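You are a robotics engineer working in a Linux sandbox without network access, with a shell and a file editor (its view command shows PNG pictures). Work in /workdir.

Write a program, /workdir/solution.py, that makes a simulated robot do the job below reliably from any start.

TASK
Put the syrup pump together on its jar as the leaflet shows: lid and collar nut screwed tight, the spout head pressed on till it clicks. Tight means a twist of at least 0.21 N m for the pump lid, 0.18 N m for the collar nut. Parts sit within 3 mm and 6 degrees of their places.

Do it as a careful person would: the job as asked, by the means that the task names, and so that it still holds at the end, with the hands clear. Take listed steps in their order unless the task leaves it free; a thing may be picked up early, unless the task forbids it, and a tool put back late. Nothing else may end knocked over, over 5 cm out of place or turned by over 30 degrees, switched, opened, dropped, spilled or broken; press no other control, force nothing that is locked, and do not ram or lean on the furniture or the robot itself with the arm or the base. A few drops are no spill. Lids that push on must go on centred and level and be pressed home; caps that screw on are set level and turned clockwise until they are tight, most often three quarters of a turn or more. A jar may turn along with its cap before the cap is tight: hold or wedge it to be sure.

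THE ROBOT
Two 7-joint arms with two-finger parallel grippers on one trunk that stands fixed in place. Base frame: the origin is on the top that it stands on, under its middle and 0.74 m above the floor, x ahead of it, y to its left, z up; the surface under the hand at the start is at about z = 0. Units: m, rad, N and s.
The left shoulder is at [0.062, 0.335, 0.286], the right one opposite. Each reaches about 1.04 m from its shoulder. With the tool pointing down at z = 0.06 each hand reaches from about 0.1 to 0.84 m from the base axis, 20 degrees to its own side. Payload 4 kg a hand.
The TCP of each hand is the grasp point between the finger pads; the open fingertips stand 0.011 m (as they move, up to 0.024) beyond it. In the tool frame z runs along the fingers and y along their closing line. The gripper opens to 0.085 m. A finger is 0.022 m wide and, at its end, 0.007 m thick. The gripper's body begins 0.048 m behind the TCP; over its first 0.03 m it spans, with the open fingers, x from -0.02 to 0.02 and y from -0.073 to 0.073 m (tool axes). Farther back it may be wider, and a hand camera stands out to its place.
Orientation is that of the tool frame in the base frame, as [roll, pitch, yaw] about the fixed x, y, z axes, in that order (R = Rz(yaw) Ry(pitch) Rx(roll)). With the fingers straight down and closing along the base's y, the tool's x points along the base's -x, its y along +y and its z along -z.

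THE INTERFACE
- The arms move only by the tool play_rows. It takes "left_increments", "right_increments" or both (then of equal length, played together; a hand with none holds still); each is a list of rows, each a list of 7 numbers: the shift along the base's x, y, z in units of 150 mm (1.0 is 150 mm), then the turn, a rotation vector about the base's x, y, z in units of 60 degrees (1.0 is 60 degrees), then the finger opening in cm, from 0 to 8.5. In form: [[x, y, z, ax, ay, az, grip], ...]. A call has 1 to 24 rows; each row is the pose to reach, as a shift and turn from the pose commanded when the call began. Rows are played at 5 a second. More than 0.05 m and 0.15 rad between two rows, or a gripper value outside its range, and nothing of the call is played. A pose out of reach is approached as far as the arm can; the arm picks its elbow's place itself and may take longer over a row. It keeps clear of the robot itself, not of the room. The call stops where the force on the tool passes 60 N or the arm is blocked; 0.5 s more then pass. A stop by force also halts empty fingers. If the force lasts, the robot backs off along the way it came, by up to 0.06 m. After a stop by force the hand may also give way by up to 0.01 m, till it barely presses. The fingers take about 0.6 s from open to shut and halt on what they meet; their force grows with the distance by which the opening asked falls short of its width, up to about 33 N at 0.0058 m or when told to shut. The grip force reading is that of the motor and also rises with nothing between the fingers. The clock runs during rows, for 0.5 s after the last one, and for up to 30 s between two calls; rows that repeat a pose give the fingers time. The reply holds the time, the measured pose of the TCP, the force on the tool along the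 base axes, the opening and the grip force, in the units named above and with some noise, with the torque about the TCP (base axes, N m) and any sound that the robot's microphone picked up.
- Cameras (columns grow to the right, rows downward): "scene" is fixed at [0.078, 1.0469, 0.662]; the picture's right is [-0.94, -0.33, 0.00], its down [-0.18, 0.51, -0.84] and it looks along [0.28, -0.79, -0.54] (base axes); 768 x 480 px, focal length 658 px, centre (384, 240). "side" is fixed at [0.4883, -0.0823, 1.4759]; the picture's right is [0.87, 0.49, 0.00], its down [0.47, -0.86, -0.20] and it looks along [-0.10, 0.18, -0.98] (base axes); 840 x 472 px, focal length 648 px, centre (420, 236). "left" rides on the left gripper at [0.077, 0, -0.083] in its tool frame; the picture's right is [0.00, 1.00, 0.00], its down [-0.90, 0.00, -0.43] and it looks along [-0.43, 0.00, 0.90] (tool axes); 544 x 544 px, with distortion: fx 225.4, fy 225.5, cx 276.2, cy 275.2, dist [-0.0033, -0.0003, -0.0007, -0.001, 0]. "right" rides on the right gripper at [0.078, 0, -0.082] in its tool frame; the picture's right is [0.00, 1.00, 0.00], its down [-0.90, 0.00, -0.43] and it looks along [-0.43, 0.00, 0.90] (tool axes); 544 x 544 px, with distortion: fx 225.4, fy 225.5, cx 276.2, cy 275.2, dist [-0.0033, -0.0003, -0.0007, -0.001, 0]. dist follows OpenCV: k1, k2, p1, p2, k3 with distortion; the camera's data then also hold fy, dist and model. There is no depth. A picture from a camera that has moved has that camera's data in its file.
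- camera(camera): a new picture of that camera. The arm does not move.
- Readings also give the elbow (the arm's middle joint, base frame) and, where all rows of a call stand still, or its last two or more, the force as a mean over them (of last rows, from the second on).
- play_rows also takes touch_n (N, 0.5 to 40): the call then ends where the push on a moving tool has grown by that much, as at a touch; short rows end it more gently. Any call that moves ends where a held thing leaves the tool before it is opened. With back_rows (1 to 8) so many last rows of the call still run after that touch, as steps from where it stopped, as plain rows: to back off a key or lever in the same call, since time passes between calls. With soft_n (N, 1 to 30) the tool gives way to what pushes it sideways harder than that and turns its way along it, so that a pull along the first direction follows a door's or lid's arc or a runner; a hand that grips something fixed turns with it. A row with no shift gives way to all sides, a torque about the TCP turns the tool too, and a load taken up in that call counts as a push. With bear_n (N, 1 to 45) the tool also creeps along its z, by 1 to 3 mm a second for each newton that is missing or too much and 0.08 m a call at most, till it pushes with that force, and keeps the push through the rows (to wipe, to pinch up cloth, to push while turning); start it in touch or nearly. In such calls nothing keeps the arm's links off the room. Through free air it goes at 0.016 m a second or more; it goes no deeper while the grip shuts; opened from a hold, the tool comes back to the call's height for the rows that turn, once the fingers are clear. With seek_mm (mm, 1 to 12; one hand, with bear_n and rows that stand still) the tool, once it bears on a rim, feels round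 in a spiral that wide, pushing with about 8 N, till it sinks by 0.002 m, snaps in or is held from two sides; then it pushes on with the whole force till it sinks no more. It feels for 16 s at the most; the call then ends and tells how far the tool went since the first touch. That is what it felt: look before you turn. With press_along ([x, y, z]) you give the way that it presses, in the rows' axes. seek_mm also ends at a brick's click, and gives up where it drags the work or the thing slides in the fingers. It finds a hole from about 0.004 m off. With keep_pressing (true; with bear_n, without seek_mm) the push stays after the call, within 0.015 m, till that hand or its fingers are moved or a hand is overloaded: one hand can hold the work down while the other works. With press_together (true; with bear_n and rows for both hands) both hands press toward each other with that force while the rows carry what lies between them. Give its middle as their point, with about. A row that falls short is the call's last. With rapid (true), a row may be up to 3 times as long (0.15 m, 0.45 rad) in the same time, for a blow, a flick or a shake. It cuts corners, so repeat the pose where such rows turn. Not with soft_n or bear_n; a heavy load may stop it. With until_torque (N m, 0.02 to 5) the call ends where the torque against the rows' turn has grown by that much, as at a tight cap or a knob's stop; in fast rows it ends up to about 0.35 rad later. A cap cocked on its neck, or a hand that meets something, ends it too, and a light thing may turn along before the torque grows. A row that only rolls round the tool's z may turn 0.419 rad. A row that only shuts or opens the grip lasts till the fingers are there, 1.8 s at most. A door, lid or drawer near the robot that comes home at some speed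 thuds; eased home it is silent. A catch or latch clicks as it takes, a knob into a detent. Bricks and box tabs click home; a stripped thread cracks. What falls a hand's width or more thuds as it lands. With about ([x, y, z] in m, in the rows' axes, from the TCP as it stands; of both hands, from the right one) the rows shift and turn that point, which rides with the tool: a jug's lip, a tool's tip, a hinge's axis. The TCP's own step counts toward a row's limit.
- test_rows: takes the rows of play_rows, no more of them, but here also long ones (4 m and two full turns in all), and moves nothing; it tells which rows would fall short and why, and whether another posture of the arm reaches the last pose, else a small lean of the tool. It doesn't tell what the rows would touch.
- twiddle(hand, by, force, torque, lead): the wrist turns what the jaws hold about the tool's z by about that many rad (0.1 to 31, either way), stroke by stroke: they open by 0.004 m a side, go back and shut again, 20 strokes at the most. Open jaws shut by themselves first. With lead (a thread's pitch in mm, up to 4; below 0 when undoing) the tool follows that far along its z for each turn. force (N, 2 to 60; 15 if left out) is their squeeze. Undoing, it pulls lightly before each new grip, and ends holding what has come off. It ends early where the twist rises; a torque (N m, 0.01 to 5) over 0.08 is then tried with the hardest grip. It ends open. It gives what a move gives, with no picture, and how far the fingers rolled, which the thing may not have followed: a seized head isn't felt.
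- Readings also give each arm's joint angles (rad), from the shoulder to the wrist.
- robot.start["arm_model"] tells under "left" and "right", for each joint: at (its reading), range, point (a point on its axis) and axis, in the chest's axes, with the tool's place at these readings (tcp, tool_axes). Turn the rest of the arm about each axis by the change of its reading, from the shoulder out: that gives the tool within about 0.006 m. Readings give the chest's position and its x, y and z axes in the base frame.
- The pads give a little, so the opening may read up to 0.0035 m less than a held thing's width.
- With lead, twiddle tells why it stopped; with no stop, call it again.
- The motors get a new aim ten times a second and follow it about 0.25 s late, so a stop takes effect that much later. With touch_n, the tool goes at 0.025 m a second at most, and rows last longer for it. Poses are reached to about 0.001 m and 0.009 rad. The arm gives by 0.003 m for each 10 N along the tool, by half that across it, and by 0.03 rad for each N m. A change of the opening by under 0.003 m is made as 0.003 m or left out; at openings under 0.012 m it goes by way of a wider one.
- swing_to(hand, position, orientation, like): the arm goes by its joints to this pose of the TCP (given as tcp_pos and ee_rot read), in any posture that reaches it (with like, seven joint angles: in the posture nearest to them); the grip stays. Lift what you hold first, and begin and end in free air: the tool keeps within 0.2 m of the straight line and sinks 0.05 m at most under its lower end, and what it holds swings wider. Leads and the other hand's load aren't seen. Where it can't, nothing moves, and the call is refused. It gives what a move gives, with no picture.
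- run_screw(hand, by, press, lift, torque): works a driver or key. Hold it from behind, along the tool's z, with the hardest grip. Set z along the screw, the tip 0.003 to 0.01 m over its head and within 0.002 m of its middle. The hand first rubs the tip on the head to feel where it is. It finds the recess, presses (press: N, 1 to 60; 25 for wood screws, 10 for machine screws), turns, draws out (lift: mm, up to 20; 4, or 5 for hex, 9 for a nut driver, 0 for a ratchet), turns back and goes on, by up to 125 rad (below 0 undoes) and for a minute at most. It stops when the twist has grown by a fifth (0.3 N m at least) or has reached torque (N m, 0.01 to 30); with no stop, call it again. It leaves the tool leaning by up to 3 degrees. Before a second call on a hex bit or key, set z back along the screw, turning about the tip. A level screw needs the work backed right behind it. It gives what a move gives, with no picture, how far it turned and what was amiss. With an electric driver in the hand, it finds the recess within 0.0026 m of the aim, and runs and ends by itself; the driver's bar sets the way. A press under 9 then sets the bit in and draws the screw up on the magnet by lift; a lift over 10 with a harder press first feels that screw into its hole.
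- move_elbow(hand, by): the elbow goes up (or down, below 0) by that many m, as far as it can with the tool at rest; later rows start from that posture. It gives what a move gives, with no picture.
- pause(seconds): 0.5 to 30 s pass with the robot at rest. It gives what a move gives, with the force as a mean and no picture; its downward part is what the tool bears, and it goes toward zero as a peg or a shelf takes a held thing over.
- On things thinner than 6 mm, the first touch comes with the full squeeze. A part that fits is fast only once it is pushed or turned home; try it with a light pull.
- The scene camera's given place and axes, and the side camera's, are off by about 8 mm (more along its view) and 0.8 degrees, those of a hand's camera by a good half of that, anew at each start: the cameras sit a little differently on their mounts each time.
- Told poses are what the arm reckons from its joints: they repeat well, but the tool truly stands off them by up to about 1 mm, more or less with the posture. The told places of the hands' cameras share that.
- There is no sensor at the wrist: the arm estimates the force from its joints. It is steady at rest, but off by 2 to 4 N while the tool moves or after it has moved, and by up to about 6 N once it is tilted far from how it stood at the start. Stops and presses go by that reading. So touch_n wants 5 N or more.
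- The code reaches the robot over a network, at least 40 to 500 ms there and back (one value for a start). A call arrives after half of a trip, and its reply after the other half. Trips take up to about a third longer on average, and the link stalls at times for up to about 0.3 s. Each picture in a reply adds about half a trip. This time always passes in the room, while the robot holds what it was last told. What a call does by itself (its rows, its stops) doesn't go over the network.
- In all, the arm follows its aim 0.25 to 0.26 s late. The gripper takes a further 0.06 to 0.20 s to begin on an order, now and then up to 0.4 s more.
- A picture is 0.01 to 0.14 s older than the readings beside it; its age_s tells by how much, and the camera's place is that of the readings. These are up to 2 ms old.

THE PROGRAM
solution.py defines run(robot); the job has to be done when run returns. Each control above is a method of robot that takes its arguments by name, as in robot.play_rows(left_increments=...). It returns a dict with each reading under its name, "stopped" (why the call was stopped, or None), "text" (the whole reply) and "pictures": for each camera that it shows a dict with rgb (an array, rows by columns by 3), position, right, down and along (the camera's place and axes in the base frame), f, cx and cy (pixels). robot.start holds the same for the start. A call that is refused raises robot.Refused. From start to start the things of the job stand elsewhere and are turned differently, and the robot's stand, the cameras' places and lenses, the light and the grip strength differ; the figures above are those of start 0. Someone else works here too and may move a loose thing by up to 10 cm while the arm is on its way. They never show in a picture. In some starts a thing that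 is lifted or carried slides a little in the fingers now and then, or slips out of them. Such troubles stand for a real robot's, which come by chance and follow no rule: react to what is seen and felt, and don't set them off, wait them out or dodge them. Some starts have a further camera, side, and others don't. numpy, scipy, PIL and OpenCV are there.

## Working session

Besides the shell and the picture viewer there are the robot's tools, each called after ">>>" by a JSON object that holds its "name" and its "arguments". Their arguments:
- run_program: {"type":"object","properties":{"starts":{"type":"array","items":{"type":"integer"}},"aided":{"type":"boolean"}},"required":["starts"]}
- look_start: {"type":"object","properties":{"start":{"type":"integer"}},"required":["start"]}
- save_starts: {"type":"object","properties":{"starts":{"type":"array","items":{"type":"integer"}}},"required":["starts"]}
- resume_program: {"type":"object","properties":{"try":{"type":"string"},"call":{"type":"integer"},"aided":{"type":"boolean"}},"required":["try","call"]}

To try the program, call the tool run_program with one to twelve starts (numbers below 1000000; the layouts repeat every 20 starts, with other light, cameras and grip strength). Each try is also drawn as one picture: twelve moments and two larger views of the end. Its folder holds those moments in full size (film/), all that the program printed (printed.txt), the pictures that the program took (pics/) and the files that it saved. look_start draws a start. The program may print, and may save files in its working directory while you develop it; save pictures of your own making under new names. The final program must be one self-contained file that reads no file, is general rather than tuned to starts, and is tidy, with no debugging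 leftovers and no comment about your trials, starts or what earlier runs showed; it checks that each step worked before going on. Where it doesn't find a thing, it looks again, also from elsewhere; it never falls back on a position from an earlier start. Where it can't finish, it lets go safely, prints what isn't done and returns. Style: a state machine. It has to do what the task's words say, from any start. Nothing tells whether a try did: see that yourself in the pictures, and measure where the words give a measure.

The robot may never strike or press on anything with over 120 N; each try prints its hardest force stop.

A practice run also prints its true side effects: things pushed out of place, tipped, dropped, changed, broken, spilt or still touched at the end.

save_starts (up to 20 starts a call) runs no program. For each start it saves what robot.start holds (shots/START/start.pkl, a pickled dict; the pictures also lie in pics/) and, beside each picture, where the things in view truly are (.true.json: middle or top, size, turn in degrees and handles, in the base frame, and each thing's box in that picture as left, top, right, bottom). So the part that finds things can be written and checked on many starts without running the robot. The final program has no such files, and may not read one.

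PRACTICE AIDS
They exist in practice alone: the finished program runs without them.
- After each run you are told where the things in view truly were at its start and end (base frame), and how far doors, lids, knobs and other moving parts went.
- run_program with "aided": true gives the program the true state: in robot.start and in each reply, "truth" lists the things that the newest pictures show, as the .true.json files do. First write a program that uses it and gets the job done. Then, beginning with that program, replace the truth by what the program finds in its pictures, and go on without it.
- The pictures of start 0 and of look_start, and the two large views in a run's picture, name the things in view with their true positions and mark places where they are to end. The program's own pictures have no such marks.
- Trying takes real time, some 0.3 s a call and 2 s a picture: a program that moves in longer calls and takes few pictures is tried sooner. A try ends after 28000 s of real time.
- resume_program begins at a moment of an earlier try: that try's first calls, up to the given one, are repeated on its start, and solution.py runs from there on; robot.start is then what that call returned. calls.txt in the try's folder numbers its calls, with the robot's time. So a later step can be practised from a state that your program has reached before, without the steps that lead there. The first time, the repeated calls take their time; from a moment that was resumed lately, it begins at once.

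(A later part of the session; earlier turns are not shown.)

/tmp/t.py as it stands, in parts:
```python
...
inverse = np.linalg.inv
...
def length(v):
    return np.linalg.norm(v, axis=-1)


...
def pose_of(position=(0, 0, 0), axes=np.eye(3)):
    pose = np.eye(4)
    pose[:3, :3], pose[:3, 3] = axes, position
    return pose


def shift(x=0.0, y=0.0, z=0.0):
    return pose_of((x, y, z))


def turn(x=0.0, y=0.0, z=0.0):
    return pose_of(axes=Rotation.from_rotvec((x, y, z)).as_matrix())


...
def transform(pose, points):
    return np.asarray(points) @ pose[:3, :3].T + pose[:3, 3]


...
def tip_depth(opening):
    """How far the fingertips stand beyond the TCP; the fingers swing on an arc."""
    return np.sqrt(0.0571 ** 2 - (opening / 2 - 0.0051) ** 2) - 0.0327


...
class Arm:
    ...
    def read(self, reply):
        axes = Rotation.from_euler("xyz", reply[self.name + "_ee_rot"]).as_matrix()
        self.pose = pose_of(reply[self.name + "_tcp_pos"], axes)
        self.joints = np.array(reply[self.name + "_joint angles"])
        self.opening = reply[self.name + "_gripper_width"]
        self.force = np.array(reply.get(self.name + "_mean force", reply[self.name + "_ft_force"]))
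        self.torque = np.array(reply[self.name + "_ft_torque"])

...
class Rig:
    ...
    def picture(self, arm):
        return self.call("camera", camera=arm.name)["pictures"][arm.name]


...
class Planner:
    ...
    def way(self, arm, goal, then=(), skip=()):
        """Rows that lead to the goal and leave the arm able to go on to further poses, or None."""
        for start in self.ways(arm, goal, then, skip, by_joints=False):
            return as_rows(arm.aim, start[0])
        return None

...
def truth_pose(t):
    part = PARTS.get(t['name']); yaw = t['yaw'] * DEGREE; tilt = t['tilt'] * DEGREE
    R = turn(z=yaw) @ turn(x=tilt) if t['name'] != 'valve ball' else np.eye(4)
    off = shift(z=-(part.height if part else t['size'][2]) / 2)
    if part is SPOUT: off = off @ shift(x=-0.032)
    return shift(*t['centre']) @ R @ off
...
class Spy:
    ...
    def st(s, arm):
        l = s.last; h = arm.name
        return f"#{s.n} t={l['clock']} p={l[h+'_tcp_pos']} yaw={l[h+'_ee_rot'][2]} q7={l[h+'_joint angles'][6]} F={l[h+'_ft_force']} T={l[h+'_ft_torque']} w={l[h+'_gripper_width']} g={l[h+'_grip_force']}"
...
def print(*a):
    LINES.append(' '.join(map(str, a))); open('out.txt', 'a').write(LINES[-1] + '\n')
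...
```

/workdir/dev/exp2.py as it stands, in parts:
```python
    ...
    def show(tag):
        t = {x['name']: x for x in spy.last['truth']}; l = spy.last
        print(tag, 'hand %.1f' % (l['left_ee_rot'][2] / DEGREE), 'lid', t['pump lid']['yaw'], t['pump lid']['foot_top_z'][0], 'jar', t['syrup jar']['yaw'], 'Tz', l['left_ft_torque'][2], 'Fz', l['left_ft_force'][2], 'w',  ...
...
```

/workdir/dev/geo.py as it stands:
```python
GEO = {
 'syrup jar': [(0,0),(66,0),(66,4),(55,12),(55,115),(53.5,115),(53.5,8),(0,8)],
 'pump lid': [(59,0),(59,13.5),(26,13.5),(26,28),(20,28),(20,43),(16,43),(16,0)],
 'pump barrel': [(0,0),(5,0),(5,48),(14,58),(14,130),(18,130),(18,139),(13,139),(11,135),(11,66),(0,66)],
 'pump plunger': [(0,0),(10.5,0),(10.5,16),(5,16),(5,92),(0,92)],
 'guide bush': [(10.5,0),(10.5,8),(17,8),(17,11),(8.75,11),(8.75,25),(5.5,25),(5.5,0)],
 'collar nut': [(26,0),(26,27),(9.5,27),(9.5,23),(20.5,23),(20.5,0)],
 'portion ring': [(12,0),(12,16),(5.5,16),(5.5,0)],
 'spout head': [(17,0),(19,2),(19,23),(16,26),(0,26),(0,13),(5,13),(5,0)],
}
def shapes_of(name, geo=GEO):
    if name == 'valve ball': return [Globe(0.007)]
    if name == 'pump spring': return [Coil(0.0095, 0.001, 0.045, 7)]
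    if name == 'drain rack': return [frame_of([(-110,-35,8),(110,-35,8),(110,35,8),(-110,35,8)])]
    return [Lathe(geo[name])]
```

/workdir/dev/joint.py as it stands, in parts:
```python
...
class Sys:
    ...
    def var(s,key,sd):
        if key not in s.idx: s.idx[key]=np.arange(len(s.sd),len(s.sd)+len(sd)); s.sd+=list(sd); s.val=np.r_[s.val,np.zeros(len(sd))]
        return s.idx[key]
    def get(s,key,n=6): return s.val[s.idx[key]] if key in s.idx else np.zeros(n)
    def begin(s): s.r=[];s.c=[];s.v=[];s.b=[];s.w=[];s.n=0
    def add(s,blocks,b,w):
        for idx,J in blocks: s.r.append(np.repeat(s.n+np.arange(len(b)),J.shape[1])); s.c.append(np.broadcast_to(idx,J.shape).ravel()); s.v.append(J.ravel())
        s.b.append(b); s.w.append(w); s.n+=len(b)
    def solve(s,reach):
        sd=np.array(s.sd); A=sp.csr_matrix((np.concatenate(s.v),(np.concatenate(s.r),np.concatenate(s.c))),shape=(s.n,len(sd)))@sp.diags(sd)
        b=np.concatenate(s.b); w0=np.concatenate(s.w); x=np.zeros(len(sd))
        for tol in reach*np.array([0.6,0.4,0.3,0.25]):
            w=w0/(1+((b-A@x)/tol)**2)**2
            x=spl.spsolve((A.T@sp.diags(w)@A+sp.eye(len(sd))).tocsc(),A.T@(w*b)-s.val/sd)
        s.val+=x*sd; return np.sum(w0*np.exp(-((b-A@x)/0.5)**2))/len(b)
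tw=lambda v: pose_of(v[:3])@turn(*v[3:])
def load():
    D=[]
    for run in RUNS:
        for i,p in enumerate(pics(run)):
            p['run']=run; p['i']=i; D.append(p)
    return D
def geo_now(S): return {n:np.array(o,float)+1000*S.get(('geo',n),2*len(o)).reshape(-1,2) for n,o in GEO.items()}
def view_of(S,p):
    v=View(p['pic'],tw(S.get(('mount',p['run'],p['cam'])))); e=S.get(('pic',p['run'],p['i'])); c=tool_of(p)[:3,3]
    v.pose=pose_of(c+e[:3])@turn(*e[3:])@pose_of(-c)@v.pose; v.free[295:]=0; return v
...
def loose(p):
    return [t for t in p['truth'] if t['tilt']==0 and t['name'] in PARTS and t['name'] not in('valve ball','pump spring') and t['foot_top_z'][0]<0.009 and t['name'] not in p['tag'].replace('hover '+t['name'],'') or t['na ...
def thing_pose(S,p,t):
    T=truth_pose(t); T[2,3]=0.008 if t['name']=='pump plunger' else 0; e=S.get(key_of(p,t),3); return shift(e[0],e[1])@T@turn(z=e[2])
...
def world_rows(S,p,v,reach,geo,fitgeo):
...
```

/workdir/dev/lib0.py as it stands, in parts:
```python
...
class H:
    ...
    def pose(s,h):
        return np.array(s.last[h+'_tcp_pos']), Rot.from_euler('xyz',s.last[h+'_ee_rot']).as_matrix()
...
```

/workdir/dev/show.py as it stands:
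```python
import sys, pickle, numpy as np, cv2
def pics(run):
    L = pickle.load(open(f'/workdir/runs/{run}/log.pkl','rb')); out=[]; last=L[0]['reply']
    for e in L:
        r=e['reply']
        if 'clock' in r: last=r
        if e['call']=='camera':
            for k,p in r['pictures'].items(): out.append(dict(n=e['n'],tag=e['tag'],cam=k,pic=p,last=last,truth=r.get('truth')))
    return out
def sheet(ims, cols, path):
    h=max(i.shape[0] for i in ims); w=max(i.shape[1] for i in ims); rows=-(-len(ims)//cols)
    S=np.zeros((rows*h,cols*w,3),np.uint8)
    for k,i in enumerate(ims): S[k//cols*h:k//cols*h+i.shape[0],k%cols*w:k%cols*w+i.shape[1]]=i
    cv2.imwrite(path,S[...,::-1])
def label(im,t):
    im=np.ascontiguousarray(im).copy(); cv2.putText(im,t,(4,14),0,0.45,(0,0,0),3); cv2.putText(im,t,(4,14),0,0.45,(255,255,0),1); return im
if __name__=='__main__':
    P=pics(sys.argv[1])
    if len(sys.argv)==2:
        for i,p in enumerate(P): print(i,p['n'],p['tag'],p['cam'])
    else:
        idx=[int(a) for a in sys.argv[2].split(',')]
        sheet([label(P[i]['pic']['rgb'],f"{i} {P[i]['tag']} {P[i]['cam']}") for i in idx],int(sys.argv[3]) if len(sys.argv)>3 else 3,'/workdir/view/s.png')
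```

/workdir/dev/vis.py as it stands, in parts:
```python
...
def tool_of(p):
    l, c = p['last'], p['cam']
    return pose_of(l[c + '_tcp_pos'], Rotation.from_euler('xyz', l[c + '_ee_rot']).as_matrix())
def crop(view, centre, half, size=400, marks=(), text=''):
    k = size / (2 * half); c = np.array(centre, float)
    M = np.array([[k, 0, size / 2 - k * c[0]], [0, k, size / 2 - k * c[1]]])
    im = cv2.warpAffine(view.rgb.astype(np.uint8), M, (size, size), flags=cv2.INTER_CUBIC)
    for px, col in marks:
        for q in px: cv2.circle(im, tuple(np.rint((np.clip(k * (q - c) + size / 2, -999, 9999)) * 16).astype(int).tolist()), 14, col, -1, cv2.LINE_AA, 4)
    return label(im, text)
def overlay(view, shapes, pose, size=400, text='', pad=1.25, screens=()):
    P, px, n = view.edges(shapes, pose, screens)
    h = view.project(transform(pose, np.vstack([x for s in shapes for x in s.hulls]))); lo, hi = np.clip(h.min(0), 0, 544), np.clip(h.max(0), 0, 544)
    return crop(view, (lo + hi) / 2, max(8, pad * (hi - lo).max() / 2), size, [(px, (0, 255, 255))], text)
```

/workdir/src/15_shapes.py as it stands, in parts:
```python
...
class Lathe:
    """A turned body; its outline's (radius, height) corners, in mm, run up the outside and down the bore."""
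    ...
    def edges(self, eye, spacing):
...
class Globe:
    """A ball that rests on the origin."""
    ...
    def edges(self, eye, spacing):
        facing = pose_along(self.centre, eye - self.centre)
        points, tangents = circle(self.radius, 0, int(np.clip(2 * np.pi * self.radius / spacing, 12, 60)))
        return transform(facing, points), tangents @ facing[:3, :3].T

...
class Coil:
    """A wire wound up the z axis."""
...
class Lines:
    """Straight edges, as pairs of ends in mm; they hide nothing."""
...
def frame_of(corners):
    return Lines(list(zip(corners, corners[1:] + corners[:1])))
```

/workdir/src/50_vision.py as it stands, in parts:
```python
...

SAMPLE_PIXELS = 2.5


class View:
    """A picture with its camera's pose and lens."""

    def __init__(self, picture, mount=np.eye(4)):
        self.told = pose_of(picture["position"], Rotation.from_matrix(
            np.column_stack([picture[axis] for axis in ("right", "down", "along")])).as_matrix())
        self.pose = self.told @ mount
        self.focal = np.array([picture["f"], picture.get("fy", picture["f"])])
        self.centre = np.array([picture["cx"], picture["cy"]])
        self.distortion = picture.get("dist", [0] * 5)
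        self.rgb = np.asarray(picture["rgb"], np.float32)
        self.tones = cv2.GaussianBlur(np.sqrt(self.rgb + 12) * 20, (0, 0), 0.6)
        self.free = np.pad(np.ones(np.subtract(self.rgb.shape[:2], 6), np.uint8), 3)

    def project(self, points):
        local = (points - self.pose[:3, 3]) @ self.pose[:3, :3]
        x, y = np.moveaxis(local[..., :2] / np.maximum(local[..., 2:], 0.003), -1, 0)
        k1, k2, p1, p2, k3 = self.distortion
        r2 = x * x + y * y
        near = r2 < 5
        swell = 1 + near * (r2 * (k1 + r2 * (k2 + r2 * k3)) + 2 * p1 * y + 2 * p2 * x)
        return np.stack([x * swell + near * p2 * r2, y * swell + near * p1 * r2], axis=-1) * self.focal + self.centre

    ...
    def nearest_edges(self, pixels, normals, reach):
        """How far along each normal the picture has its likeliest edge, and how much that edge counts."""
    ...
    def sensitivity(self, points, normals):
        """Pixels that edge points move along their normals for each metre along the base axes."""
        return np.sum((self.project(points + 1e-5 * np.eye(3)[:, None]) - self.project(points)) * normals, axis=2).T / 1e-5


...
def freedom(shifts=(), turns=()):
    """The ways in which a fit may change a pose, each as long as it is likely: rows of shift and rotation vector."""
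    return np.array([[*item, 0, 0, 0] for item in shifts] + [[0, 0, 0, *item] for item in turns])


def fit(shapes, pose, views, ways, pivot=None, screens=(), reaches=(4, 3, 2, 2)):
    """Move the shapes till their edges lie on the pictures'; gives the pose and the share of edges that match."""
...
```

```bash
cd /workdir && sed -i 's|self.tones = cv2.GaussianBlur(np.sqrt(self.rgb + 12) \* 20, (0, 0), 0.6)|self.tones = cv2.GaussianBlur(self.rgb, (0, 0), 0.6)|' src/50_vision.py && python3 dev/joint.py && cat > /tmp/a.py <<'E'
__name__='x'; exec(open('/workdir/dev/joint.py').read())
S=Sys(); S.__dict__.update(pickle.load(open('/tmp/joint.pkl','rb'))); geo=geo_now(S); R={}
for p in load():
    if p['tag'].startswith(('survey','hover','after')):
        v=view_of(S,p)
        for t in loose(p):
            if t['name'] in('guide bush','portion ring','collar nut','drain rack'):
                T,m=fit(shapes_of(t['name'],geo),thing_pose(S,p,t),[v],freedom(np.eye(3)*1e-6),reaches=(2,))
                if m>0: R.setdefault((p['run'],p['cam']),[]).append(m)
for k,m in R.items(): print(k,len(m),round(np.median(m),2),S.get(('mount',*k))*1000)
E
python3 /tmp/a.py
```

```text
258
10 76008 0.16 4
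8 75959 0.219 4
6 75951 0.24 4
4 76030 0.254 3
3 76055 0.319 4
2 73926 0.332 4
2 73602 0.335 4
2 74043 0.334 4
mount mean [-0.22  0.77 -1.52 -1.66 -0.87 -1.49] sd [2.71 3.33 5.18 6.15 4.18 4.56]
pic mean [ 0.04  0.01 -0.   -0.03 -0.07  0.  ] sd [0.27 0.26 0.16 0.23 0.25 0.16]
syrup jar [[-0.0, -0.0], [64.0, 0.0], [65.0, 6.8], [54.1, 14.5], [54.1, 113.4], [52.9, 115.1], [52.7, 8.1], [-0.0, 8.0]]
pump lid [[58.1, -0.0], [58.1, 12.6], [25.7, 13.9], [25.9, 27.3], [18.5, 28.1], [18.3, 42.8], [15.2, 43.4], [16.5, 0.0]]
pump barrel [[0.0, 0.0], [5.0, 0.0], [5.0, 48.0], [14.0, 58.0], [14.0, 130.0], [18.0, 130.0], [18.0, 139.0], [13.0, 139.0], [11.0, 135.0], [11.0, 66.0], [0.0, 66.0]]
pump plunger [[-0.0, -0.0], [9.9, 0.0], [11.3, 14.2], [5.0, 16.0], [4.9, 91.6], [-0.0, 92.0]]
guide bush [[10.5, 0.0], [10.5, 8.0], [16.7, 8.2], [17.0, 11.4], [8.8, 11.5], [8.8, 24.9], [5.2, 25.8], [5.7, 0.0]]
collar nut [[25.2, 0.0], [25.2, 27.4], [9.6, 27.4], [11.1, 24.0], [20.5, 23.0], [20.3, -0.0]]
portion ring [[11.4, 0.0], [11.8, 16.5], [5.2, 16.8], [6.0, 0.0]]
spout head [[16.6, 0.0], [18.6, 2.2], [18.9, 22.0], [16.1, 26.7], [-0.0, 26.0], [0.0, 13.0], [5.0, 13.0], [5.0, 0.0]]
('009_start20', 'left') 15 0.73 [-0.27  0.83 -6.99  0.69 -4.37 -3.8 ]
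('009_start20', 'right') 14 0.66 [ -1.     5.69  -5.15  -9.91  -2.77 -10.03]
('009_start34', 'left') 15 0.68 [-1.87 -3.58  2.63  1.77  3.53 -1.18]
('009_start34', 'right') 12 0.61 [ 0.98  1.36 -0.13 11.6   0.43  5.29]
('009_start39', 'right') 9 0.63 [ 0.75  3.52  8.85  3.89 -5.23  2.63]
('009_start39', 'left') 14 0.59 [ 3.18 -0.12 -1.18 -5.08  0.02 -2.38]
('010_start41', 'left') 18 0.68 [ 2.55 -1.04 -1.33  3.93  1.96 -0.29]
('010_start41', 'right') 17 0.62 [ 4.05  0.79  6.54  2.05  1.45 -3.82]
('010_start42', 'left') 19 0.73 [  1.89  -3.38   5.04  -2.75 -10.1   -4.17]
('010_start42', 'right') 27 0.62 [-0.6  -0.82 -5.7  -4.05 -1.88 -8.92]
('010_start43', 'left') 34 0.66 [ 0.81  1.1  -6.13 -4.14 -1.18 -0.68]
('010_start43', 'right') 20 0.71 [ 0.67  4.82 -2.26 -4.14 -2.16  2.87]
('010_start44', 'left') 10 0.69 [-0.61  3.35 -2.22  6.34  2.28 -3.11]
('010_start44', 'right') 12 0.62 [-6.15 -3.38  8.99  2.63 -0.64  0.54]
('010_start45', 'left') 17 0.57 [-1.07 -5.27  0.   -2.18  4.98  5.65]
('010_start45', 'right') 18 0.64 [ 0.46  4.99 -7.33 -8.09  1.02 -1.56]
('010_start47', 'left') 18 0.75 [ -6.95  -3.02  -3.78 -17.96  -3.51  -1.8 ]
('010_start47', 'right') 28 0.7 [ 0.85 -0.61 -4.37  0.83 -8.82 -8.51]
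('010_start49', 'left') 25 0.65 [-2.06  0.19 -6.45 -3.89  3.33 -4.1 ]
('010_start49', 'right') 38 0.7 [-2.78 -1.7   0.84 -7.07  6.62 -7.53]
('010_start50', 'left') 17 0.65 [-3.43  0.79 -1.92 -4.71  0.14 -0.62]
('010_start50', 'right') 15 0.64 [ 0.35  2.8  -6.3  -2.83 -4.45  1.01]
('010_start51', 'left') 22 0.74 [  0.74   3.74 -10.42  -1.5   -6.82  -0.71]
('010_start51', 'right') 33 0.69 [-2.91  4.88 -0.58  9.56  3.33 -3.18]
('010_start56', 'left') 21 0.67 [ 1.85 -3.58 -6.5   0.13 -4.05 10.7 ]
('010_start56', 'right') 36 0.73 [ 4.85  7.71  6.36 -8.31  4.33 -0.95]
```

```bash
cd /workdir && cat > dev/gripfit.py <<'E'
__name__='x'; exec(open('/workdir/dev/joint.py').read())
S=Sys(); S.__dict__.update(pickle.load(open('/tmp/joint.pkl','rb'))); D=load()
p=[p for p in D if p['run']=='010_start49' and p['i']==2][0]
def tool_view(S,p):
    v=View(p['pic'],tw(S.get(('mount',p['run'],p['cam'])))); v.pose=TOLD[p['run'],p['cam']]@tw(S.get(('mount',p['run'],p['cam']))); return v
TOLD={}
for q in D: TOLD.setdefault((q['run'],q['cam']),[]).append(inverse(tool_of(q))@View(q['pic']).told)
print('told scatter',np.std([T[:3] for T in TOLD['010_start49','left']],0).max()*1000)
TOLD={k:pose_of(np.mean(v,0)[:3,3],Rotation.from_matrix(np.array(v)[:,:3,:3]).mean().as_matrix()) for k,v in TOLD.items()}
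v=tool_view(S,p)
def back(X,Y,x):
    px=np.array([(X-1)/3,294+(Y-1)/3]); d=v.pose[:3,:3]@np.r_[(px-v.centre)/v.focal,1]; return (v.pose[:3,3]+d*(x/1000-v.pose[0,3])/d[0])*1000*(1,-1,1)
G=np.array([[back(*a,xa),back(*b,xb)] for a,b,xa,xb in [((604,165),(543,315),-11,-11),((603,85),(609,120),6,-5),((561,59),(591,59),11,11),((475,140),(432,208),6.5,6.5),
  ((523,350),(582,478),19.5,19.5),((698,402),(765,403),9,9),((782,407),(840,423),9,9),((140,328),(10,478),13.5,13.5),((318,485),(205,720),-13.5,-13.5),((297,282),(348,270),6.5,6.5),((380,450),(428,640),19.5,19.5)]])
print(G.round(1).tolist())
def grip_rows(S,p,reach):
    v=tool_view(S,p); R=v.pose[:3,:3]
    for k,g in enumerate(G):
        idx=S.var(('grip',k),[.0015]*6); e=g/1000+S.val[idx].reshape(2,3)
        for sg in (1,-1):
            m=np.array([1,sg,1]); P,px,nm=v.edges([Lines([e*m*1000])],np.eye(4))
            if len(P)<2: continue
            pull=v.sensitivity(P,nm); off,w=v.nearest_edges(px,nm,reach); sh=(length(P-e[0]*m)/length(e[1]-e[0]))[:,None]
            S.add([(S.var(('mount',p['run'],p['cam']),[.005]*3+[.01]*3),-np.hstack([pull@R,np.cross(P-v.pose[:3,3],pull)@R])),(idx,np.hstack([(1-sh)*pull*m,sh*pull*m]))],off,w*0.5)
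            RES.setdefault(k,[]).append(np.median(off))
W=[p for p in D if p['tag'].startswith(('survey','hover','after'))]; O=[p for p in D if p['tag'].startswith('survey') or p['tag']=='']
before={k:S.val[i].copy() for k,i in S.idx.items() if k[0]=='mount'}
for reach in [6,4,3,2,2,2]:
    S.begin(); geo=geo_now(S); RES={}
    for p in W: world_rows(S,p,view_of(S,p),2,geo,True)
    for p in O: grip_rows(S,p,reach)
    print(reach,round(S.solve(max(2,reach*0.7)),3),[round(1.48*np.median(np.abs(r)),2) for r in RES.values()])
pickle.dump(dict(idx=S.idx,sd=S.sd,val=S.val),open('/tmp/joint2.pkl','wb'))
d=np.array([S.val[S.idx[k]]-b for k,b in before.items()])*1000; print('mount change',d.mean(0),d.std(0))
M=np.array([S.val[i] for k,i in S.idx.items() if k[0]=='mount']); print('mount mean',M.mean(0)*1000,'sd',M.std(0)*1000)
M=np.array([S.val[i] for k,i in S.idx.items() if k[0]=='pic']); print('pic mean',M.mean(0)*1000,'sd',M.std(0)*1000)
G2=np.array([g+1000*S.get(('grip',k)).reshape(2,3) for k,g in enumerate(G)]); print(G2.round(2).tolist()); pickle.dump((G2,TOLD),open('/tmp/grip.pkl','wb'))
for n,o in geo_now(S).items(): print(n,np.round(o,1).tolist())
L=[Lines(np.vstack([G2,G2*(1,-1,1)]))]; ims=[]
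for p in (O[7],O[30]):
    v=tool_view(S,p); ims.append(crop(v,(272,420),272,1400,[(v.edges(L,np.eye(4))[1],(255,0,0))])[380:1020])
sheet(ims,1,'view/s.png')
E
python3 dev/gripfit.py
```

```text
told scatter 1.2592015451101681
[[[-11.0, 42.9, 4.7], [-11.0, 42.8, -24.9]], [[6.0, 41.1, 6.1], [-5.0, 42.7, 10.0]], [[11.0, 47.8, 6.7], [11.0, 42.7, 6.8]], [[6.5, 56.5, -8.3], [6.5, 56.1, -21.7]], [[19.5, 29.6, -50.1], [19.5, 20.9, -60.3]], [[9.0, 14.9, -48.5], [9.0, 8.2, -48.6]], [[9.0, 6.5, -49.0], [9.0, 0.8, -50.4]], [[13.5, 72.5, -43.9], [13.5, 71.1, -57.4]], [[-13.5, 62.3, -44.9], [-13.5, 60.0, -63.9]], [[6.5, 66.4, -33.2], [6.5, 61.3, -31.5]], [[19.5, 37.6, -58.3], [19.5, 27.9, -69.4]]]
6 0.355 [np.float64(0.84), np.float64(0.63), np.float64(0.85), np.float64(0.99), np.float64(2.51), np.float64(2.25), np.float64(2.44), np.float64(1.16), np.float64(1.74), np.float64(1.38), np.float64(2.93)]
4 0.357 [np.float64(0.15), np.float64(0.18), np.float64(0.14), np.float64(0.16), np.float64(0.24), np.float64(0.19), np.float64(0.13), np.float64(0.15), np.float64(0.2), np.float64(0.25), np.float64(0.33)]
3 0.354 [np.float64(0.18), np.float64(0.16), np.float64(0.14), np.float64(0.15), np.float64(0.14), np.float64(0.18), np.float64(0.09), np.float64(0.13), np.float64(0.2), np.float64(0.25), np.float64(0.18)]
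2 0.35 [np.float64(0.16), np.float64(0.16), np.float64(0.15), np.float64(0.14), np.float64(0.13), np.float64(0.17), np.float64(0.08), np.float64(0.13), np.float64(0.2), np.float64(0.24), np.float64(0.2)]
2 0.35 [np.float64(0.17), np.float64(0.17), np.float64(0.16), np.float64(0.15), np.float64(0.12), np.float64(0.16), np.float64(0.08), np.float64(0.12), np.float64(0.2), np.float64(0.24), np.float64(0.2)]
2 0.352 [np.float64(0.17), np.float64(0.15), np.float64(0.16), np.float64(0.15), np.float64(0.13), np.float64(0.16), np.float64(0.08), np.float64(0.12), np.float64(0.19), np.float64(0.23), np.float64(0.2)]
mount change [-0.34 -0.15  0.08 -0.34  0.89  0.12] [0.38 0.53 0.39 1.68 0.81 0.77]
mount mean [-0.56  0.63 -1.44 -2.    0.02 -1.37] sd [2.74 3.31 5.17 5.57 4.31 4.71]
pic mean [ 0.06  0.03 -0.   -0.02 -0.08 -0.03] sd [0.29 0.28 0.21 0.26 0.25 0.18]
[[[-11.15, 42.83, 4.72], [-11.11, 42.78, -24.91]], [[6.44, 41.85, 8.24], [-4.94, 42.76, 10.28]], [[10.73, 47.81, 7.09], [10.69, 42.67, 6.99]], [[7.03, 56.0, -8.29], [7.12, 56.0, -21.68]], [[16.9, 29.47, -50.05], [16.95, 20.81, -60.17]], [[9.99, 14.89, -49.3], [10.13, 8.21, -49.37]], [[9.98, 6.66, -49.63], [10.05, 0.97, -51.19]], [[12.64, 73.04, -44.02], [12.74, 71.23, -57.38]], [[-12.07, 61.77, -44.81], [-12.01, 59.25, -63.78]], [[6.89, 66.18, -33.71], [6.99, 61.11, -31.96]], [[17.2, 37.85, -58.52], [17.28, 28.26, -69.77]]]
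syrup jar [[-0.0, 0.0], [64.3, 0.0], [65.2, 8.0], [54.2, 14.8], [54.0, 113.3], [52.8, 115.1], [52.6, 8.0], [-0.0, 8.0]]
pump lid [[58.1, -0.0], [58.1, 12.5], [25.8, 13.9], [25.9, 27.2], [18.5, 28.1], [18.2, 42.8], [15.2, 43.3], [16.5, 0.0]]
pump barrel [[0.0, 0.0], [5.0, 0.0], [5.0, 48.0], [14.0, 58.0], [14.0, 130.0], [18.0, 130.0], [18.0, 139.0], [13.0, 139.0], [11.0, 135.0], [11.0, 66.0], [0.0, 66.0]]
pump plunger [[-0.0, 0.0], [9.4, 0.0], [11.3, 14.1], [5.0, 15.9], [4.9, 91.5], [-0.0, 92.0]]
guide bush [[10.4, 0.0], [10.5, 8.0], [16.7, 8.1], [17.0, 11.3], [8.8, 11.4], [8.9, 24.8], [5.2, 25.7], [5.7, 0.0]]
collar nut [[25.2, 0.0], [25.2, 27.3], [9.6, 27.4], [11.1, 24.0], [20.5, 23.0], [20.3, -0.0]]
portion ring [[11.4, 0.0], [11.8, 16.4], [5.2, 16.7], [6.0, 0.0]]
spout head [[16.6, 0.0], [18.6, 2.1], [18.9, 21.9], [16.0, 26.6], [0.0, 26.0], [0.0, 13.0], [5.0, 13.0], [5.0, 0.0]]
```

View /workdir/view/s.png

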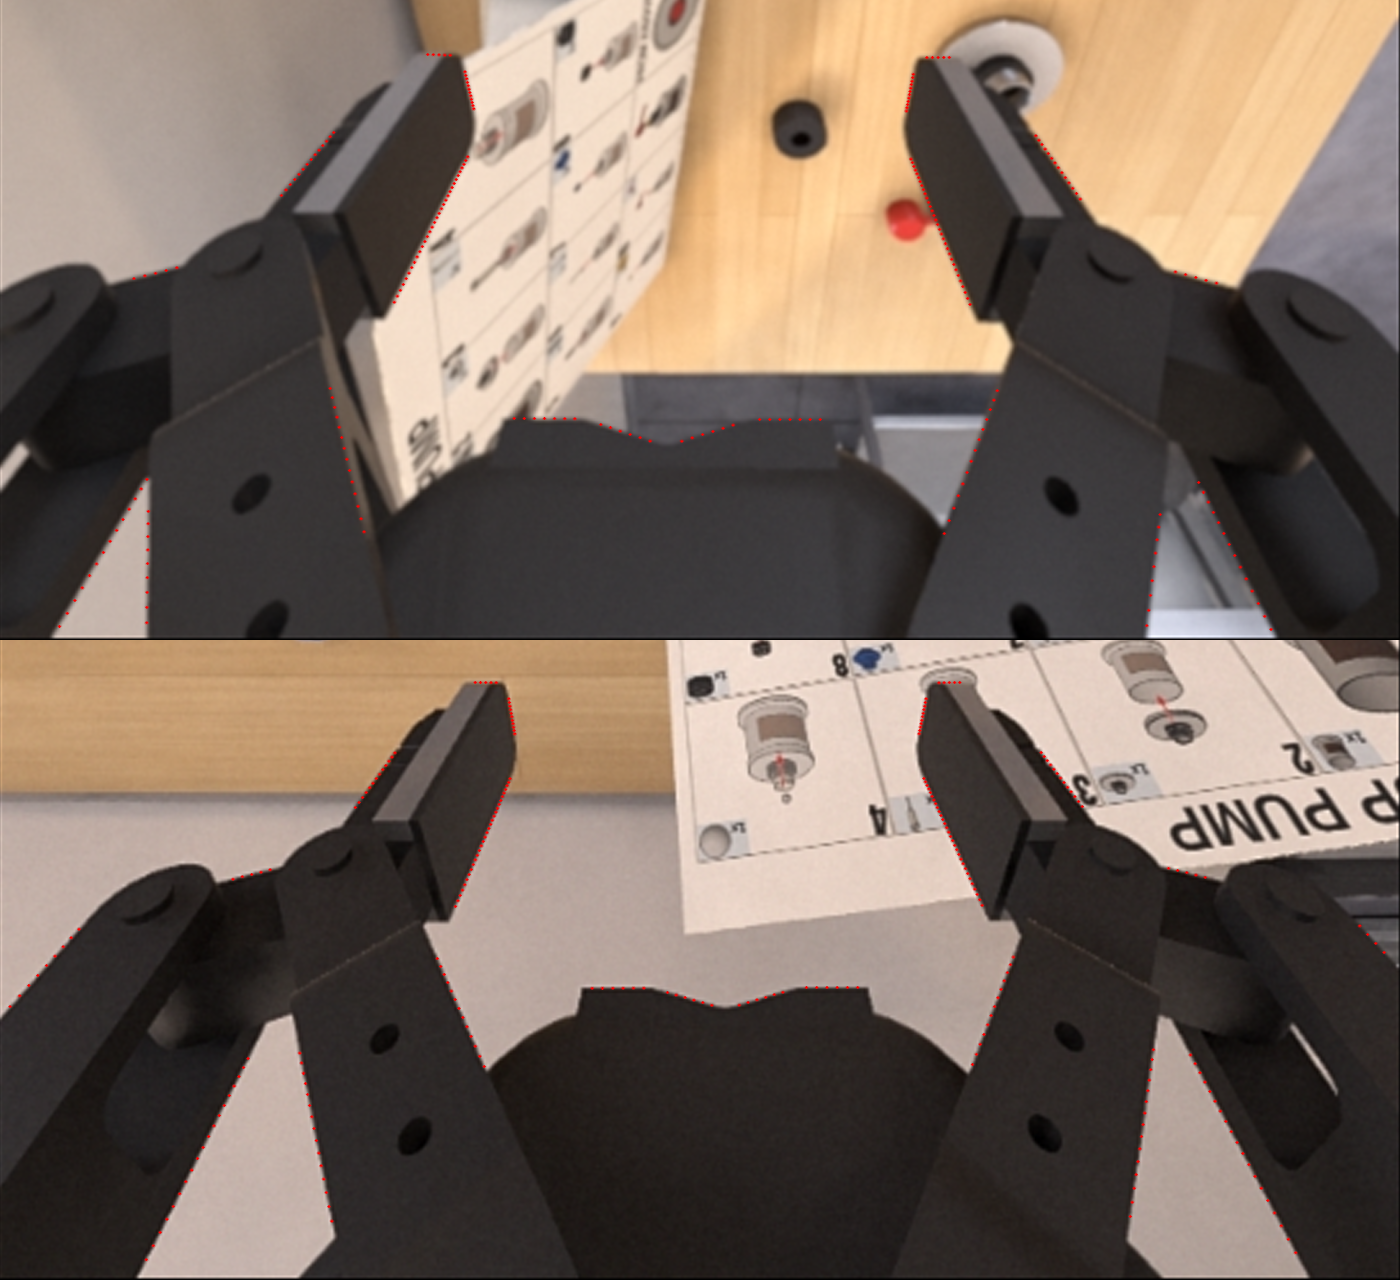

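```bash
cd /workdir && cp /tmp/joint2.pkl /tmp/grip.pkl dev/ && cat > /tmp/a.py <<'E'
__name__='x'; exec(open('/workdir/dev/joint.py').read())
S=Sys(); S.__dict__.update(pickle.load(open('/tmp/joint2.pkl','rb'))); D=load(); G2,TOLD=pickle.load(open('/tmp/grip.pkl','rb'))
L=[Lines(np.vstack([G2,G2*(1,-1,1)]))]; E=[]; MOUNT={}
for key,told in TOLD.items():
    vs=[View(p['pic']) for p in D if (p['run'],p['cam'])==key and (p['tag'].startswith('survey') or p['tag']=='')]
    for v in vs: v.pose=told
    t0=time.time(); ways=freedom(np.eye(3)*0.005,np.eye(3)*0.008); res=[]
    for d in np.vstack([np.zeros(3),0.007*np.eye(3),-0.007*np.eye(3)]):
        res.append(fit(L,pose_of(d),vs[:2],ways,pivot=told[:3,3],reaches=(24,16,10,6,3)))
    T,m=max(res,key=lambda r:r[1]); T,m=fit(L,T,vs,ways,pivot=told[:3,3],reaches=(3,2,2))
    cam=inverse(T)@told; ref=told@tw(S.get(('mount',*key))); MOUNT[key]=cam
    e=[transform(cam@inverse(ref),q)-q for q in np.array([(0,0,0.01),(0.035,0,0.08),(0,0,0.36)])]; E.append(np.ravel(e)*1000)
    print(key,len(vs),np.array([r[1] for r in res]),round(m,2),np.ravel(e)*1000,round(time.time()-t0,1))
print(np.mean(E,0),np.std(E,0)); pickle.dump(MOUNT,open('/tmp/mount.pkl','wb'))
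E
python3 /tmp/a.py
```

```text
('009_start20', 'left') 1 [0.87 0.87 0.67 0.87 0.87 0.26 0.15] 0.87 [ 0.04  0.   -0.01  0.07 -0.01 -0.02  0.21  0.05 -0.01] 0.1
('009_start20', 'right') 1 [0.8  0.81 0.8  0.8  0.42 0.13 0.14] 0.81 [-0.17  0.05 -0.02 -0.33  0.12  0.06 -1.    0.51 -0.02] 0.1
('009_start34', 'left') 1 [0.84 0.84 0.81 0.13 0.84 0.22 0.84] 0.86 [-0.03  0.04 -0.02 -0.06  0.11 -0.   -0.2   0.44 -0.02] 0.1
('009_start34', 'right') 1 [0.87 0.87 0.87 0.87 0.87 0.87 0.87] 0.87 [-0.01  0.02 -0.   -0.06  0.15  0.03 -0.29  0.28 -0.  ] 0.1
('009_start39', 'left') 1 [0.89 0.89 0.14 0.89 0.89 0.89 0.9 ] 0.9 [ 0.14  0.12  0.05  0.32  0.34 -0.04  1.03  1.01  0.05] 0.1
('009_start39', 'right') 1 [0.86 0.48 0.19 0.28 0.82 0.18 0.86] 0.86 [-0.11 -0.04 -0.03 -0.24 -0.13  0.03 -0.76 -0.38 -0.03] 0.1
('010_start41', 'left') 4 [0.82 0.82 0.11 0.82 0.82 0.82 0.82] 0.85 [-0.04  0.01 -0.02 -0.1   0.02  0.01 -0.38  0.11 -0.02] 0.2
('010_start41', 'right') 4 [0.55 0.55 0.15 0.18 0.85 0.84 0.84] 0.83 [0.   0.02 0.03 0.06 0.03 0.   0.26 0.36 0.03] 0.2
('010_start42', 'left') 4 [0.45 0.26 0.17 0.21 0.85 0.28 0.85] 0.87 [-0.05  0.06 -0.02 -0.14  0.17  0.03 -0.52  0.58 -0.02] 0.2
('010_start42', 'right') 4 [0.87 0.87 0.87 0.87 0.87 0.86 0.19] 0.84 [ 0.07  0.    0.03  0.18  0.   -0.03  0.6   0.12  0.03] 0.2
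('010_start43', 'left') 4 [0.91 0.91 0.61 0.91 0.91 0.14 0.29] 0.86 [-0.1   0.   -0.02 -0.23 -0.02  0.05 -0.75  0.2  -0.02] 0.2
('010_start43', 'right') 4 [0.92 0.92 0.22 0.92 0.92 0.92 0.42] 0.91 [-0.02  0.    0.   -0.04 -0.03  0.02 -0.13  0.07  0.  ] 0.2
('010_start44', 'left') 4 [0.92 0.92 0.92 0.92 0.92 0.92 0.92] 0.9 [ 0.01  0.02 -0.    0.02  0.06 -0.    0.05  0.2  -0.  ] 0.2
('010_start44', 'right') 4 [0.46 0.19 0.44 0.21 0.21 0.14 0.81] 0.8 [-0.02 -0.02 -0.02 -0.08 -0.07  0.01 -0.3  -0.21 -0.02] 0.2
('010_start45', 'left') 4 [0.78 0.78 0.74 0.28 0.77 0.29 0.78] 0.73 [ 0.08  0.06  0.06  0.29  0.19 -0.04  1.13  0.84  0.06] 0.2
('010_start45', 'right') 4 [0.92 0.92 0.16 0.92 0.41 0.17 0.03] 0.91 [ 0.07  0.06  0.02  0.19  0.12 -0.03  0.65  0.52  0.02] 0.2
('010_start47', 'left') 4 [0.9  0.24 0.9  0.67 0.69 0.06 0.12] 0.88 [-0.02  0.06  0.   -0.01  0.2  -0.    0.05  0.49  0.  ] 0.2
('010_start47', 'right') 4 [0.94 0.94 0.94 0.94 0.94 0.94 0.94] 0.9 [ 0.01  0.03 -0.    0.04  0.07 -0.01  0.12  0.29 -0.  ] 0.2
('010_start49', 'left') 4 [0.9  0.9  0.9  0.9  0.9  0.18 0.14] 0.91 [-0.02  0.01 -0.01 -0.05  0.01  0.01 -0.16  0.16 -0.01] 0.2
('010_start49', 'right') 4 [0.92 0.92 0.92 0.92 0.92 0.91 0.92] 0.88 [-0.05 -0.03 -0.01 -0.13 -0.11  0.03 -0.45 -0.26 -0.01] 0.2
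('010_start50', 'left') 4 [0.89 0.89 0.89 0.89 0.89 0.17 0.19] 0.86 [0.   0.02 0.01 0.   0.04 0.   0.02 0.26 0.01] 0.2
('010_start50', 'right') 4 [0.95 0.95 0.56 0.95 0.94 0.15 0.16] 0.92 [ 0.    0.01 -0.   -0.    0.03  0.   -0.03  0.08 -0.  ] 0.2
('010_start51', 'left') 4 [0.41 0.93 0.17 0.93 0.31 0.17 0.05] 0.91 [0.01 0.02 0.01 0.02 0.03 0.   0.05 0.33 0.01] 0.2
('010_start51', 'right') 4 [0.92 0.92 0.91 0.92 0.92 0.76 0.92] 0.92 [-0.03  0.02 -0.01 -0.08  0.03  0.02 -0.3   0.2  -0.01] 0.2
('010_start56', 'left') 4 [0.87 0.87 0.29 0.87 0.87 0.87 0.3 ] 0.86 [-0.01  0.13  0.02  0.02  0.38  0.    0.13  1.13  0.02] 0.2
('010_start56', 'right') 4 [0.9  0.9  0.3  0.3  0.25 0.91 0.43] 0.88 [ 0.08 -0.02  0.01  0.17 -0.07 -0.03  0.52 -0.09  0.01] 0.2
[-0.01  0.02  0.   -0.01  0.06  0.   -0.02  0.28  0.  ] [0.06 0.04 0.02 0.15 0.12 0.03 0.51 0.35 0.02]
```

```bash
cd /workdir && cp /tmp/mount.pkl dev/
python3 - <<'E'
import re
s=open('/workdir/src/50_vision.py').read()
old=s[s.index('class View:'):s.index('    def project(self')]
new='''# Straight edges on one side of the open gripper, in the tool frame (mm); they show where the camera sits.
GRIPPER_EDGES = np.array([
    [(-11.15, 42.83, 4.72), (-11.11, 42.78, -24.91)], [(6.44, 41.85, 8.24), (-4.94, 42.76, 10.28)],
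    [(10.73, 47.81, 7.09), (10.69, 42.67, 6.99)], [(7.03, 56.0, -8.29), (7.12, 56.0, -21.68)],
    [(16.9, 29.47, -50.05), (16.95, 20.81, -60.17)], [(17.2, 37.85, -58.52), (17.28, 28.26, -69.77)],
    [(9.99, 14.89, -49.3), (10.13, 8.21, -49.37)], [(9.98, 6.66, -49.63), (10.05, 0.97, -51.19)],
    [(12.64, 73.04, -44.02), (12.74, 71.23, -57.38)], [(-12.07, 61.77, -44.81), (-12.01, 59.25, -63.78)],
    [(6.89, 66.18, -33.71), (6.99, 61.11, -31.96)]])


def gripper_hulls(opening):
    """Convex bodies, in the tool frame, that cover the gripper as its own camera sees it."""
    half, tip = 500 * opening, 1000 * tip_depth(opening)
    pad = [(11, y, z) for y in (half, half + 7) for z in (tip - 3, tip - 38)] + [(7, half, tip), (7, half + 7, tip)]
    finger = [(7, y, z) for y in (half + 3, half + 14) for z in (tip - 6, tip - 50)]
    links = [(17, half + 1, tip - 43), (17, half + 9, tip - 39), (13, half + 27, tip - 45), (13, half + 32, tip - 50),
             (13, 72, -90), (17, 6.5, -77), (-17, 6.5, -77)]
    palm = [(10, 0, -49), (10, 17, -49), (18, 22, -60), (30, 30, -85), (30, 0, -85)]
    return [np.vstack([body, np.multiply(body, (-1, 1, 1))]) * (1, side, 1) / 1000
            for body in (pad, finger, links, palm) for side in (1, -1)]


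def camera_pose(picture):
    axes = np.column_stack([picture[axis] for axis in ("right", "down", "along")])
    return pose_of(picture["position"], Rotation.from_matrix(axes).as_matrix())


class View:
    """A picture with its camera's pose and lens, and a mask of where the robot is not in the way."""

    def __init__(self, picture, pose):
        self.pose = pose
        self.focal = np.array([picture["f"], picture.get("fy", picture["f"])])
        self.centre = np.array([picture["cx"], picture["cy"]])
        self.distortion = picture.get("dist", [0] * 5)
        self.rgb = np.asarray(picture["rgb"], np.float32)
        self.tones = cv2.GaussianBlur(self.rgb, (0, 0), 0.6)
        self.free = np.pad(np.ones(np.subtract(self.rgb.shape[:2], 6), np.uint8), 3)

    def block(self, mask, hulls):
        """Clear the mask where the convex bodies show."""
        for hull in hulls:
            if np.any((hull - self.pose[:3, 3]) @ self.pose[:3, 2] > 0.01):
                corners = cv2.convexHull(np.clip(self.project(hull), -2e4, 2e4).round().astype(np.int32))
                cv2.fillConvexPoly(mask, corners, 0)
                cv2.polylines(mask, [corners], True, 0, 2)
        return mask

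'''
s=s.replace(old,new).replace('SAMPLE_PIXELS = 2.5\n\n\n','SAMPLE_PIXELS = 2.5\n\n')
s+='''

def find_mount(pictures, told):
    """Where the camera truly sits on the tool, from pictures of the open gripper; and how well they match."""
    views = [View(picture, told) for picture in pictures]
    shapes = [Lines(np.vstack([GRIPPER_EDGES, GRIPPER_EDGES * (1, -1, 1)]))]
    ways, pivot = freedom(0.005 * np.eye(3), 0.008 * np.eye(3)), told[:3, 3]
    guesses = [fit(shapes, pose_of(0.007 * np.subtract(offset, 1)), views[:2], ways, pivot, reaches=(20, 14, 9, 5, 3))
               for offset in np.ndindex(3, 3, 3)]
    pose, match = fit(shapes, max(guesses, key=lambda item: item[1])[0], views, ways, pivot, reaches=(3, 2, 2))
    return inverse(pose) @ told, match
'''
open('/workdir/src/50_vision.py','w').write(s)
E
cat >> dev/vis.py <<'E'
MOUNT = pickle.load(open('/workdir/dev/mount.pkl', 'rb')); _TOLD = {}
def load(run):
    P = pics(run); st = pickle.load(open(f'/workdir/runs/{run}/log.pkl', 'rb'))[0]['reply']
    for c in ('left', 'right'):
        _TOLD[run, c] = inverse(tool_of(dict(last=st, cam=c))) @ camera_pose(st['pictures'][c])
        if (run, c) not in MOUNT:
            MOUNT[run, c] = find_mount([st['pictures'][c]] + [p['pic'] for p in P if p['cam'] == c and p['last'][c + '_gripper_width'] > 0.084][:4], _TOLD[run, c])[0]
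            pickle.dump(MOUNT, open('/workdir/dev/mount.pkl', 'wb'))
    for i, p in enumerate(P):
        p['run'], p['i'] = run, i; p['tool'] = camera_pose(p['pic']) @ inverse(_TOLD[run, p['cam']]); p['w'] = p['last'][p['cam'] + '_gripper_width']
        p['T'] = {t['name']: t for t in p['truth'] or []}
    return P
def view_of(p):
    v = View(p['pic'], p['tool'] @ MOUNT[p['run'], p['cam']]); v.tool = p['tool']
    v.block(v.free, [transform(p['tool'], h) for h in gripper_hulls(p['w'])]); return v
E
cat > /tmp/a.py <<'E'
exec(open('/workdir/dev/vis.py').read()); exec(open('/workdir/dev/geo.py').read())
P=load('010_start49'); ims=[]
for i in (1,10,18,24,30,42):
    v=view_of(P[i]); im=(255*(v.rgb/255)**0.6).astype(np.uint8); c,_=cv2.findContours(v.free,cv2.RETR_LIST,cv2.CHAIN_APPROX_NONE); cv2.drawContours(im,c,-1,(255,0,0),1); ims.append(im[270:])
sheet(ims,3,'view/s.png')
E
python3 /tmp/a.py
```

```text
(no output)
```

View /workdir/view/s.png

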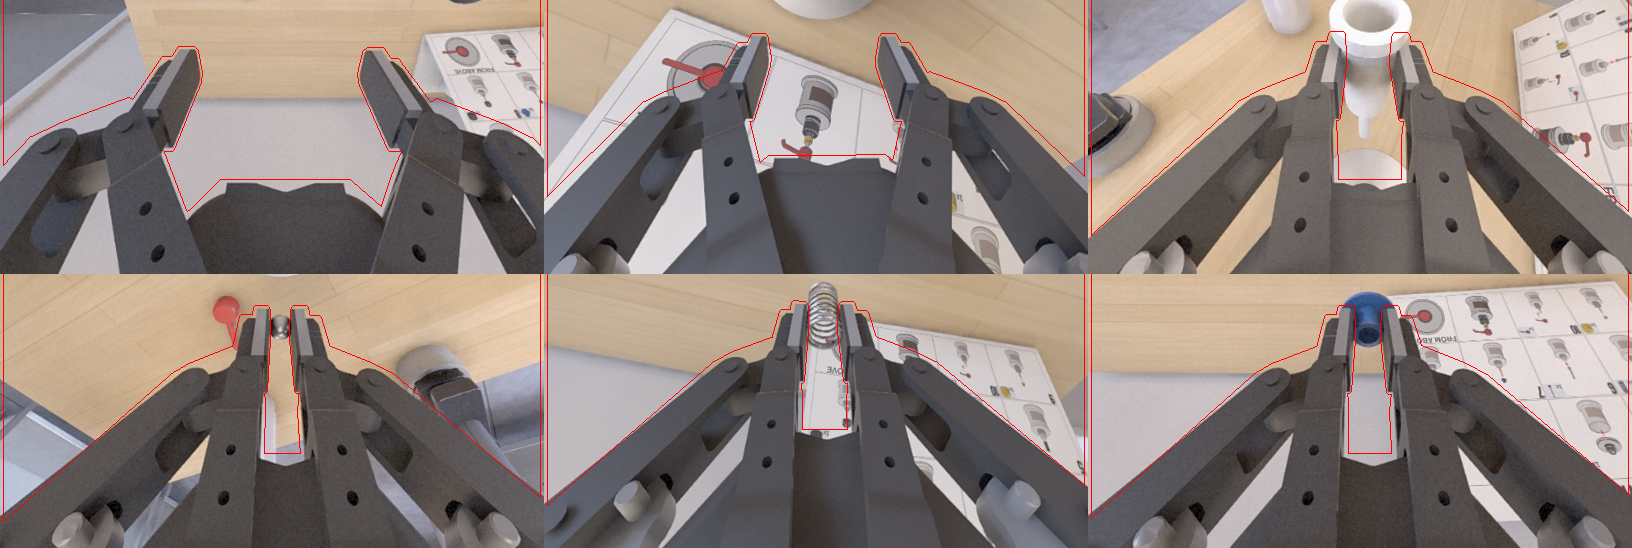

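```bash
cd /workdir && cat > dev/geo.py <<'E'
GEO = {
 'syrup jar': [(0,0),(65.5,0),(65.5,8),(54,14.5),(54,115),(52.7,115),(52.7,8),(0,8)],
 'pump lid': [(58,0),(58,13),(26,13),(26,27.5),(18.5,27.5),(18.5,43),(15.2,43),(15.2,0)],
 'pump barrel': [(0,0),(5,0),(5,48),(14,58),(14,130),(18,130),(18,139),(13,139),(11,135),(11,66),(0,66)],
 'pump plunger': [(0,0),(10.5,0),(10.5,16),(5,16),(5,89),(3.5,92),(0,92)],
 'guide bush': [(10.5,0),(10.5,8),(17,8),(17,11.3),(8.8,11.3),(8.8,25),(5.4,25),(5.4,0)],
 'collar nut': [(25.2,0),(25.2,27.3),(9.6,27.3),(9.6,23),(20.5,23),(20.5,0)],
 'portion ring': [(11.8,0),(11.8,16),(5.4,16),(5.4,0)],
 'spout head': [(16.6,0),(19,2),(19,22),(16,26),(0,26),(0,13),(5,13),(5,0)],
}
def shapes_of(name, geo=GEO):
    if name == 'valve ball': return [Globe(0.007)]
    if name == 'pump spring': return [Coil(0.0095, 0.001, 0.045, 7)]
    if name == 'drain rack': return [frame_of([(-110,-35,8),(110,-35,8),(110,35,8),(-110,35,8)])]
    return [Lathe(geo[name])]
def true_pose(p, name):
    T = truth_pose(p['T'][name])
    if name == 'pump barrel' and T[2, 2] < 0: T = T @ shift(z=0.139) @ turn(x=np.pi)
    return T
E
cat > /tmp/a.py <<'E'
exec(open('/workdir/dev/vis.py').read()); exec(open('/workdir/dev/geo.py').read())
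P=load('010_start56'); ims=[]
for tag,name in [('look','pump lid'),('look','pump barrel'),('hover','pump barrel'),('look','valve ball'),('look','pump spring'),('look','pump plunger'),('look','guide bush'),('look','collar nut'),('look','portion ring'),('look','spout head'),('after','pump barrel'),('after','pump plunger')]:
    p=[p for p in P if p['tag']==tag+' '+name][0]; v=view_of(p); T=true_pose(p,name); S=shapes_of(name)
    T2,m=fit(S,T,[v],freedom(np.eye(3)*0.0005,np.eye(3)*0.005))
    print(name,(T2-T)[:3,3]*1000,round(m,2),p['T'][name]['yaw'])
    v.rgb=255*(v.rgb/255)**0.7; ims.append(overlay(v,S,T2,500,text=name,pad=1.1))
sheet(ims,4,'view/s.png')
E
python3 /tmp/a.py
```

```text
pump lid [ 0.13  0.73 -0.46] 0.52 112.0
pump barrel [-0.36  0.06  0.27] 0.44 -168.0
pump barrel [1.32 1.3  0.51] 0.69 -161.0
valve ball [-0.32 -0.1   0.04] 0.28 31.0
pump spring [-0.14 -0.21  0.08] 0.31 76.0
pump plunger [-0.06  0.01 -0.11] 0.59 -86.0
guide bush [0.02 0.35 0.12] 0.4 151.0
collar nut [-1.2   1.19  0.64] 0.5 43.0
portion ring [0.52 0.76 0.18] 0.72 -14.0
spout head [ 0.35 -0.01  0.56] 0.63 -86.0
pump barrel [-0.11 -0.13  0.08] 0.19 -165.0
pump plunger [-0.17 -0.49  0.02] 0.49 -86.0
```

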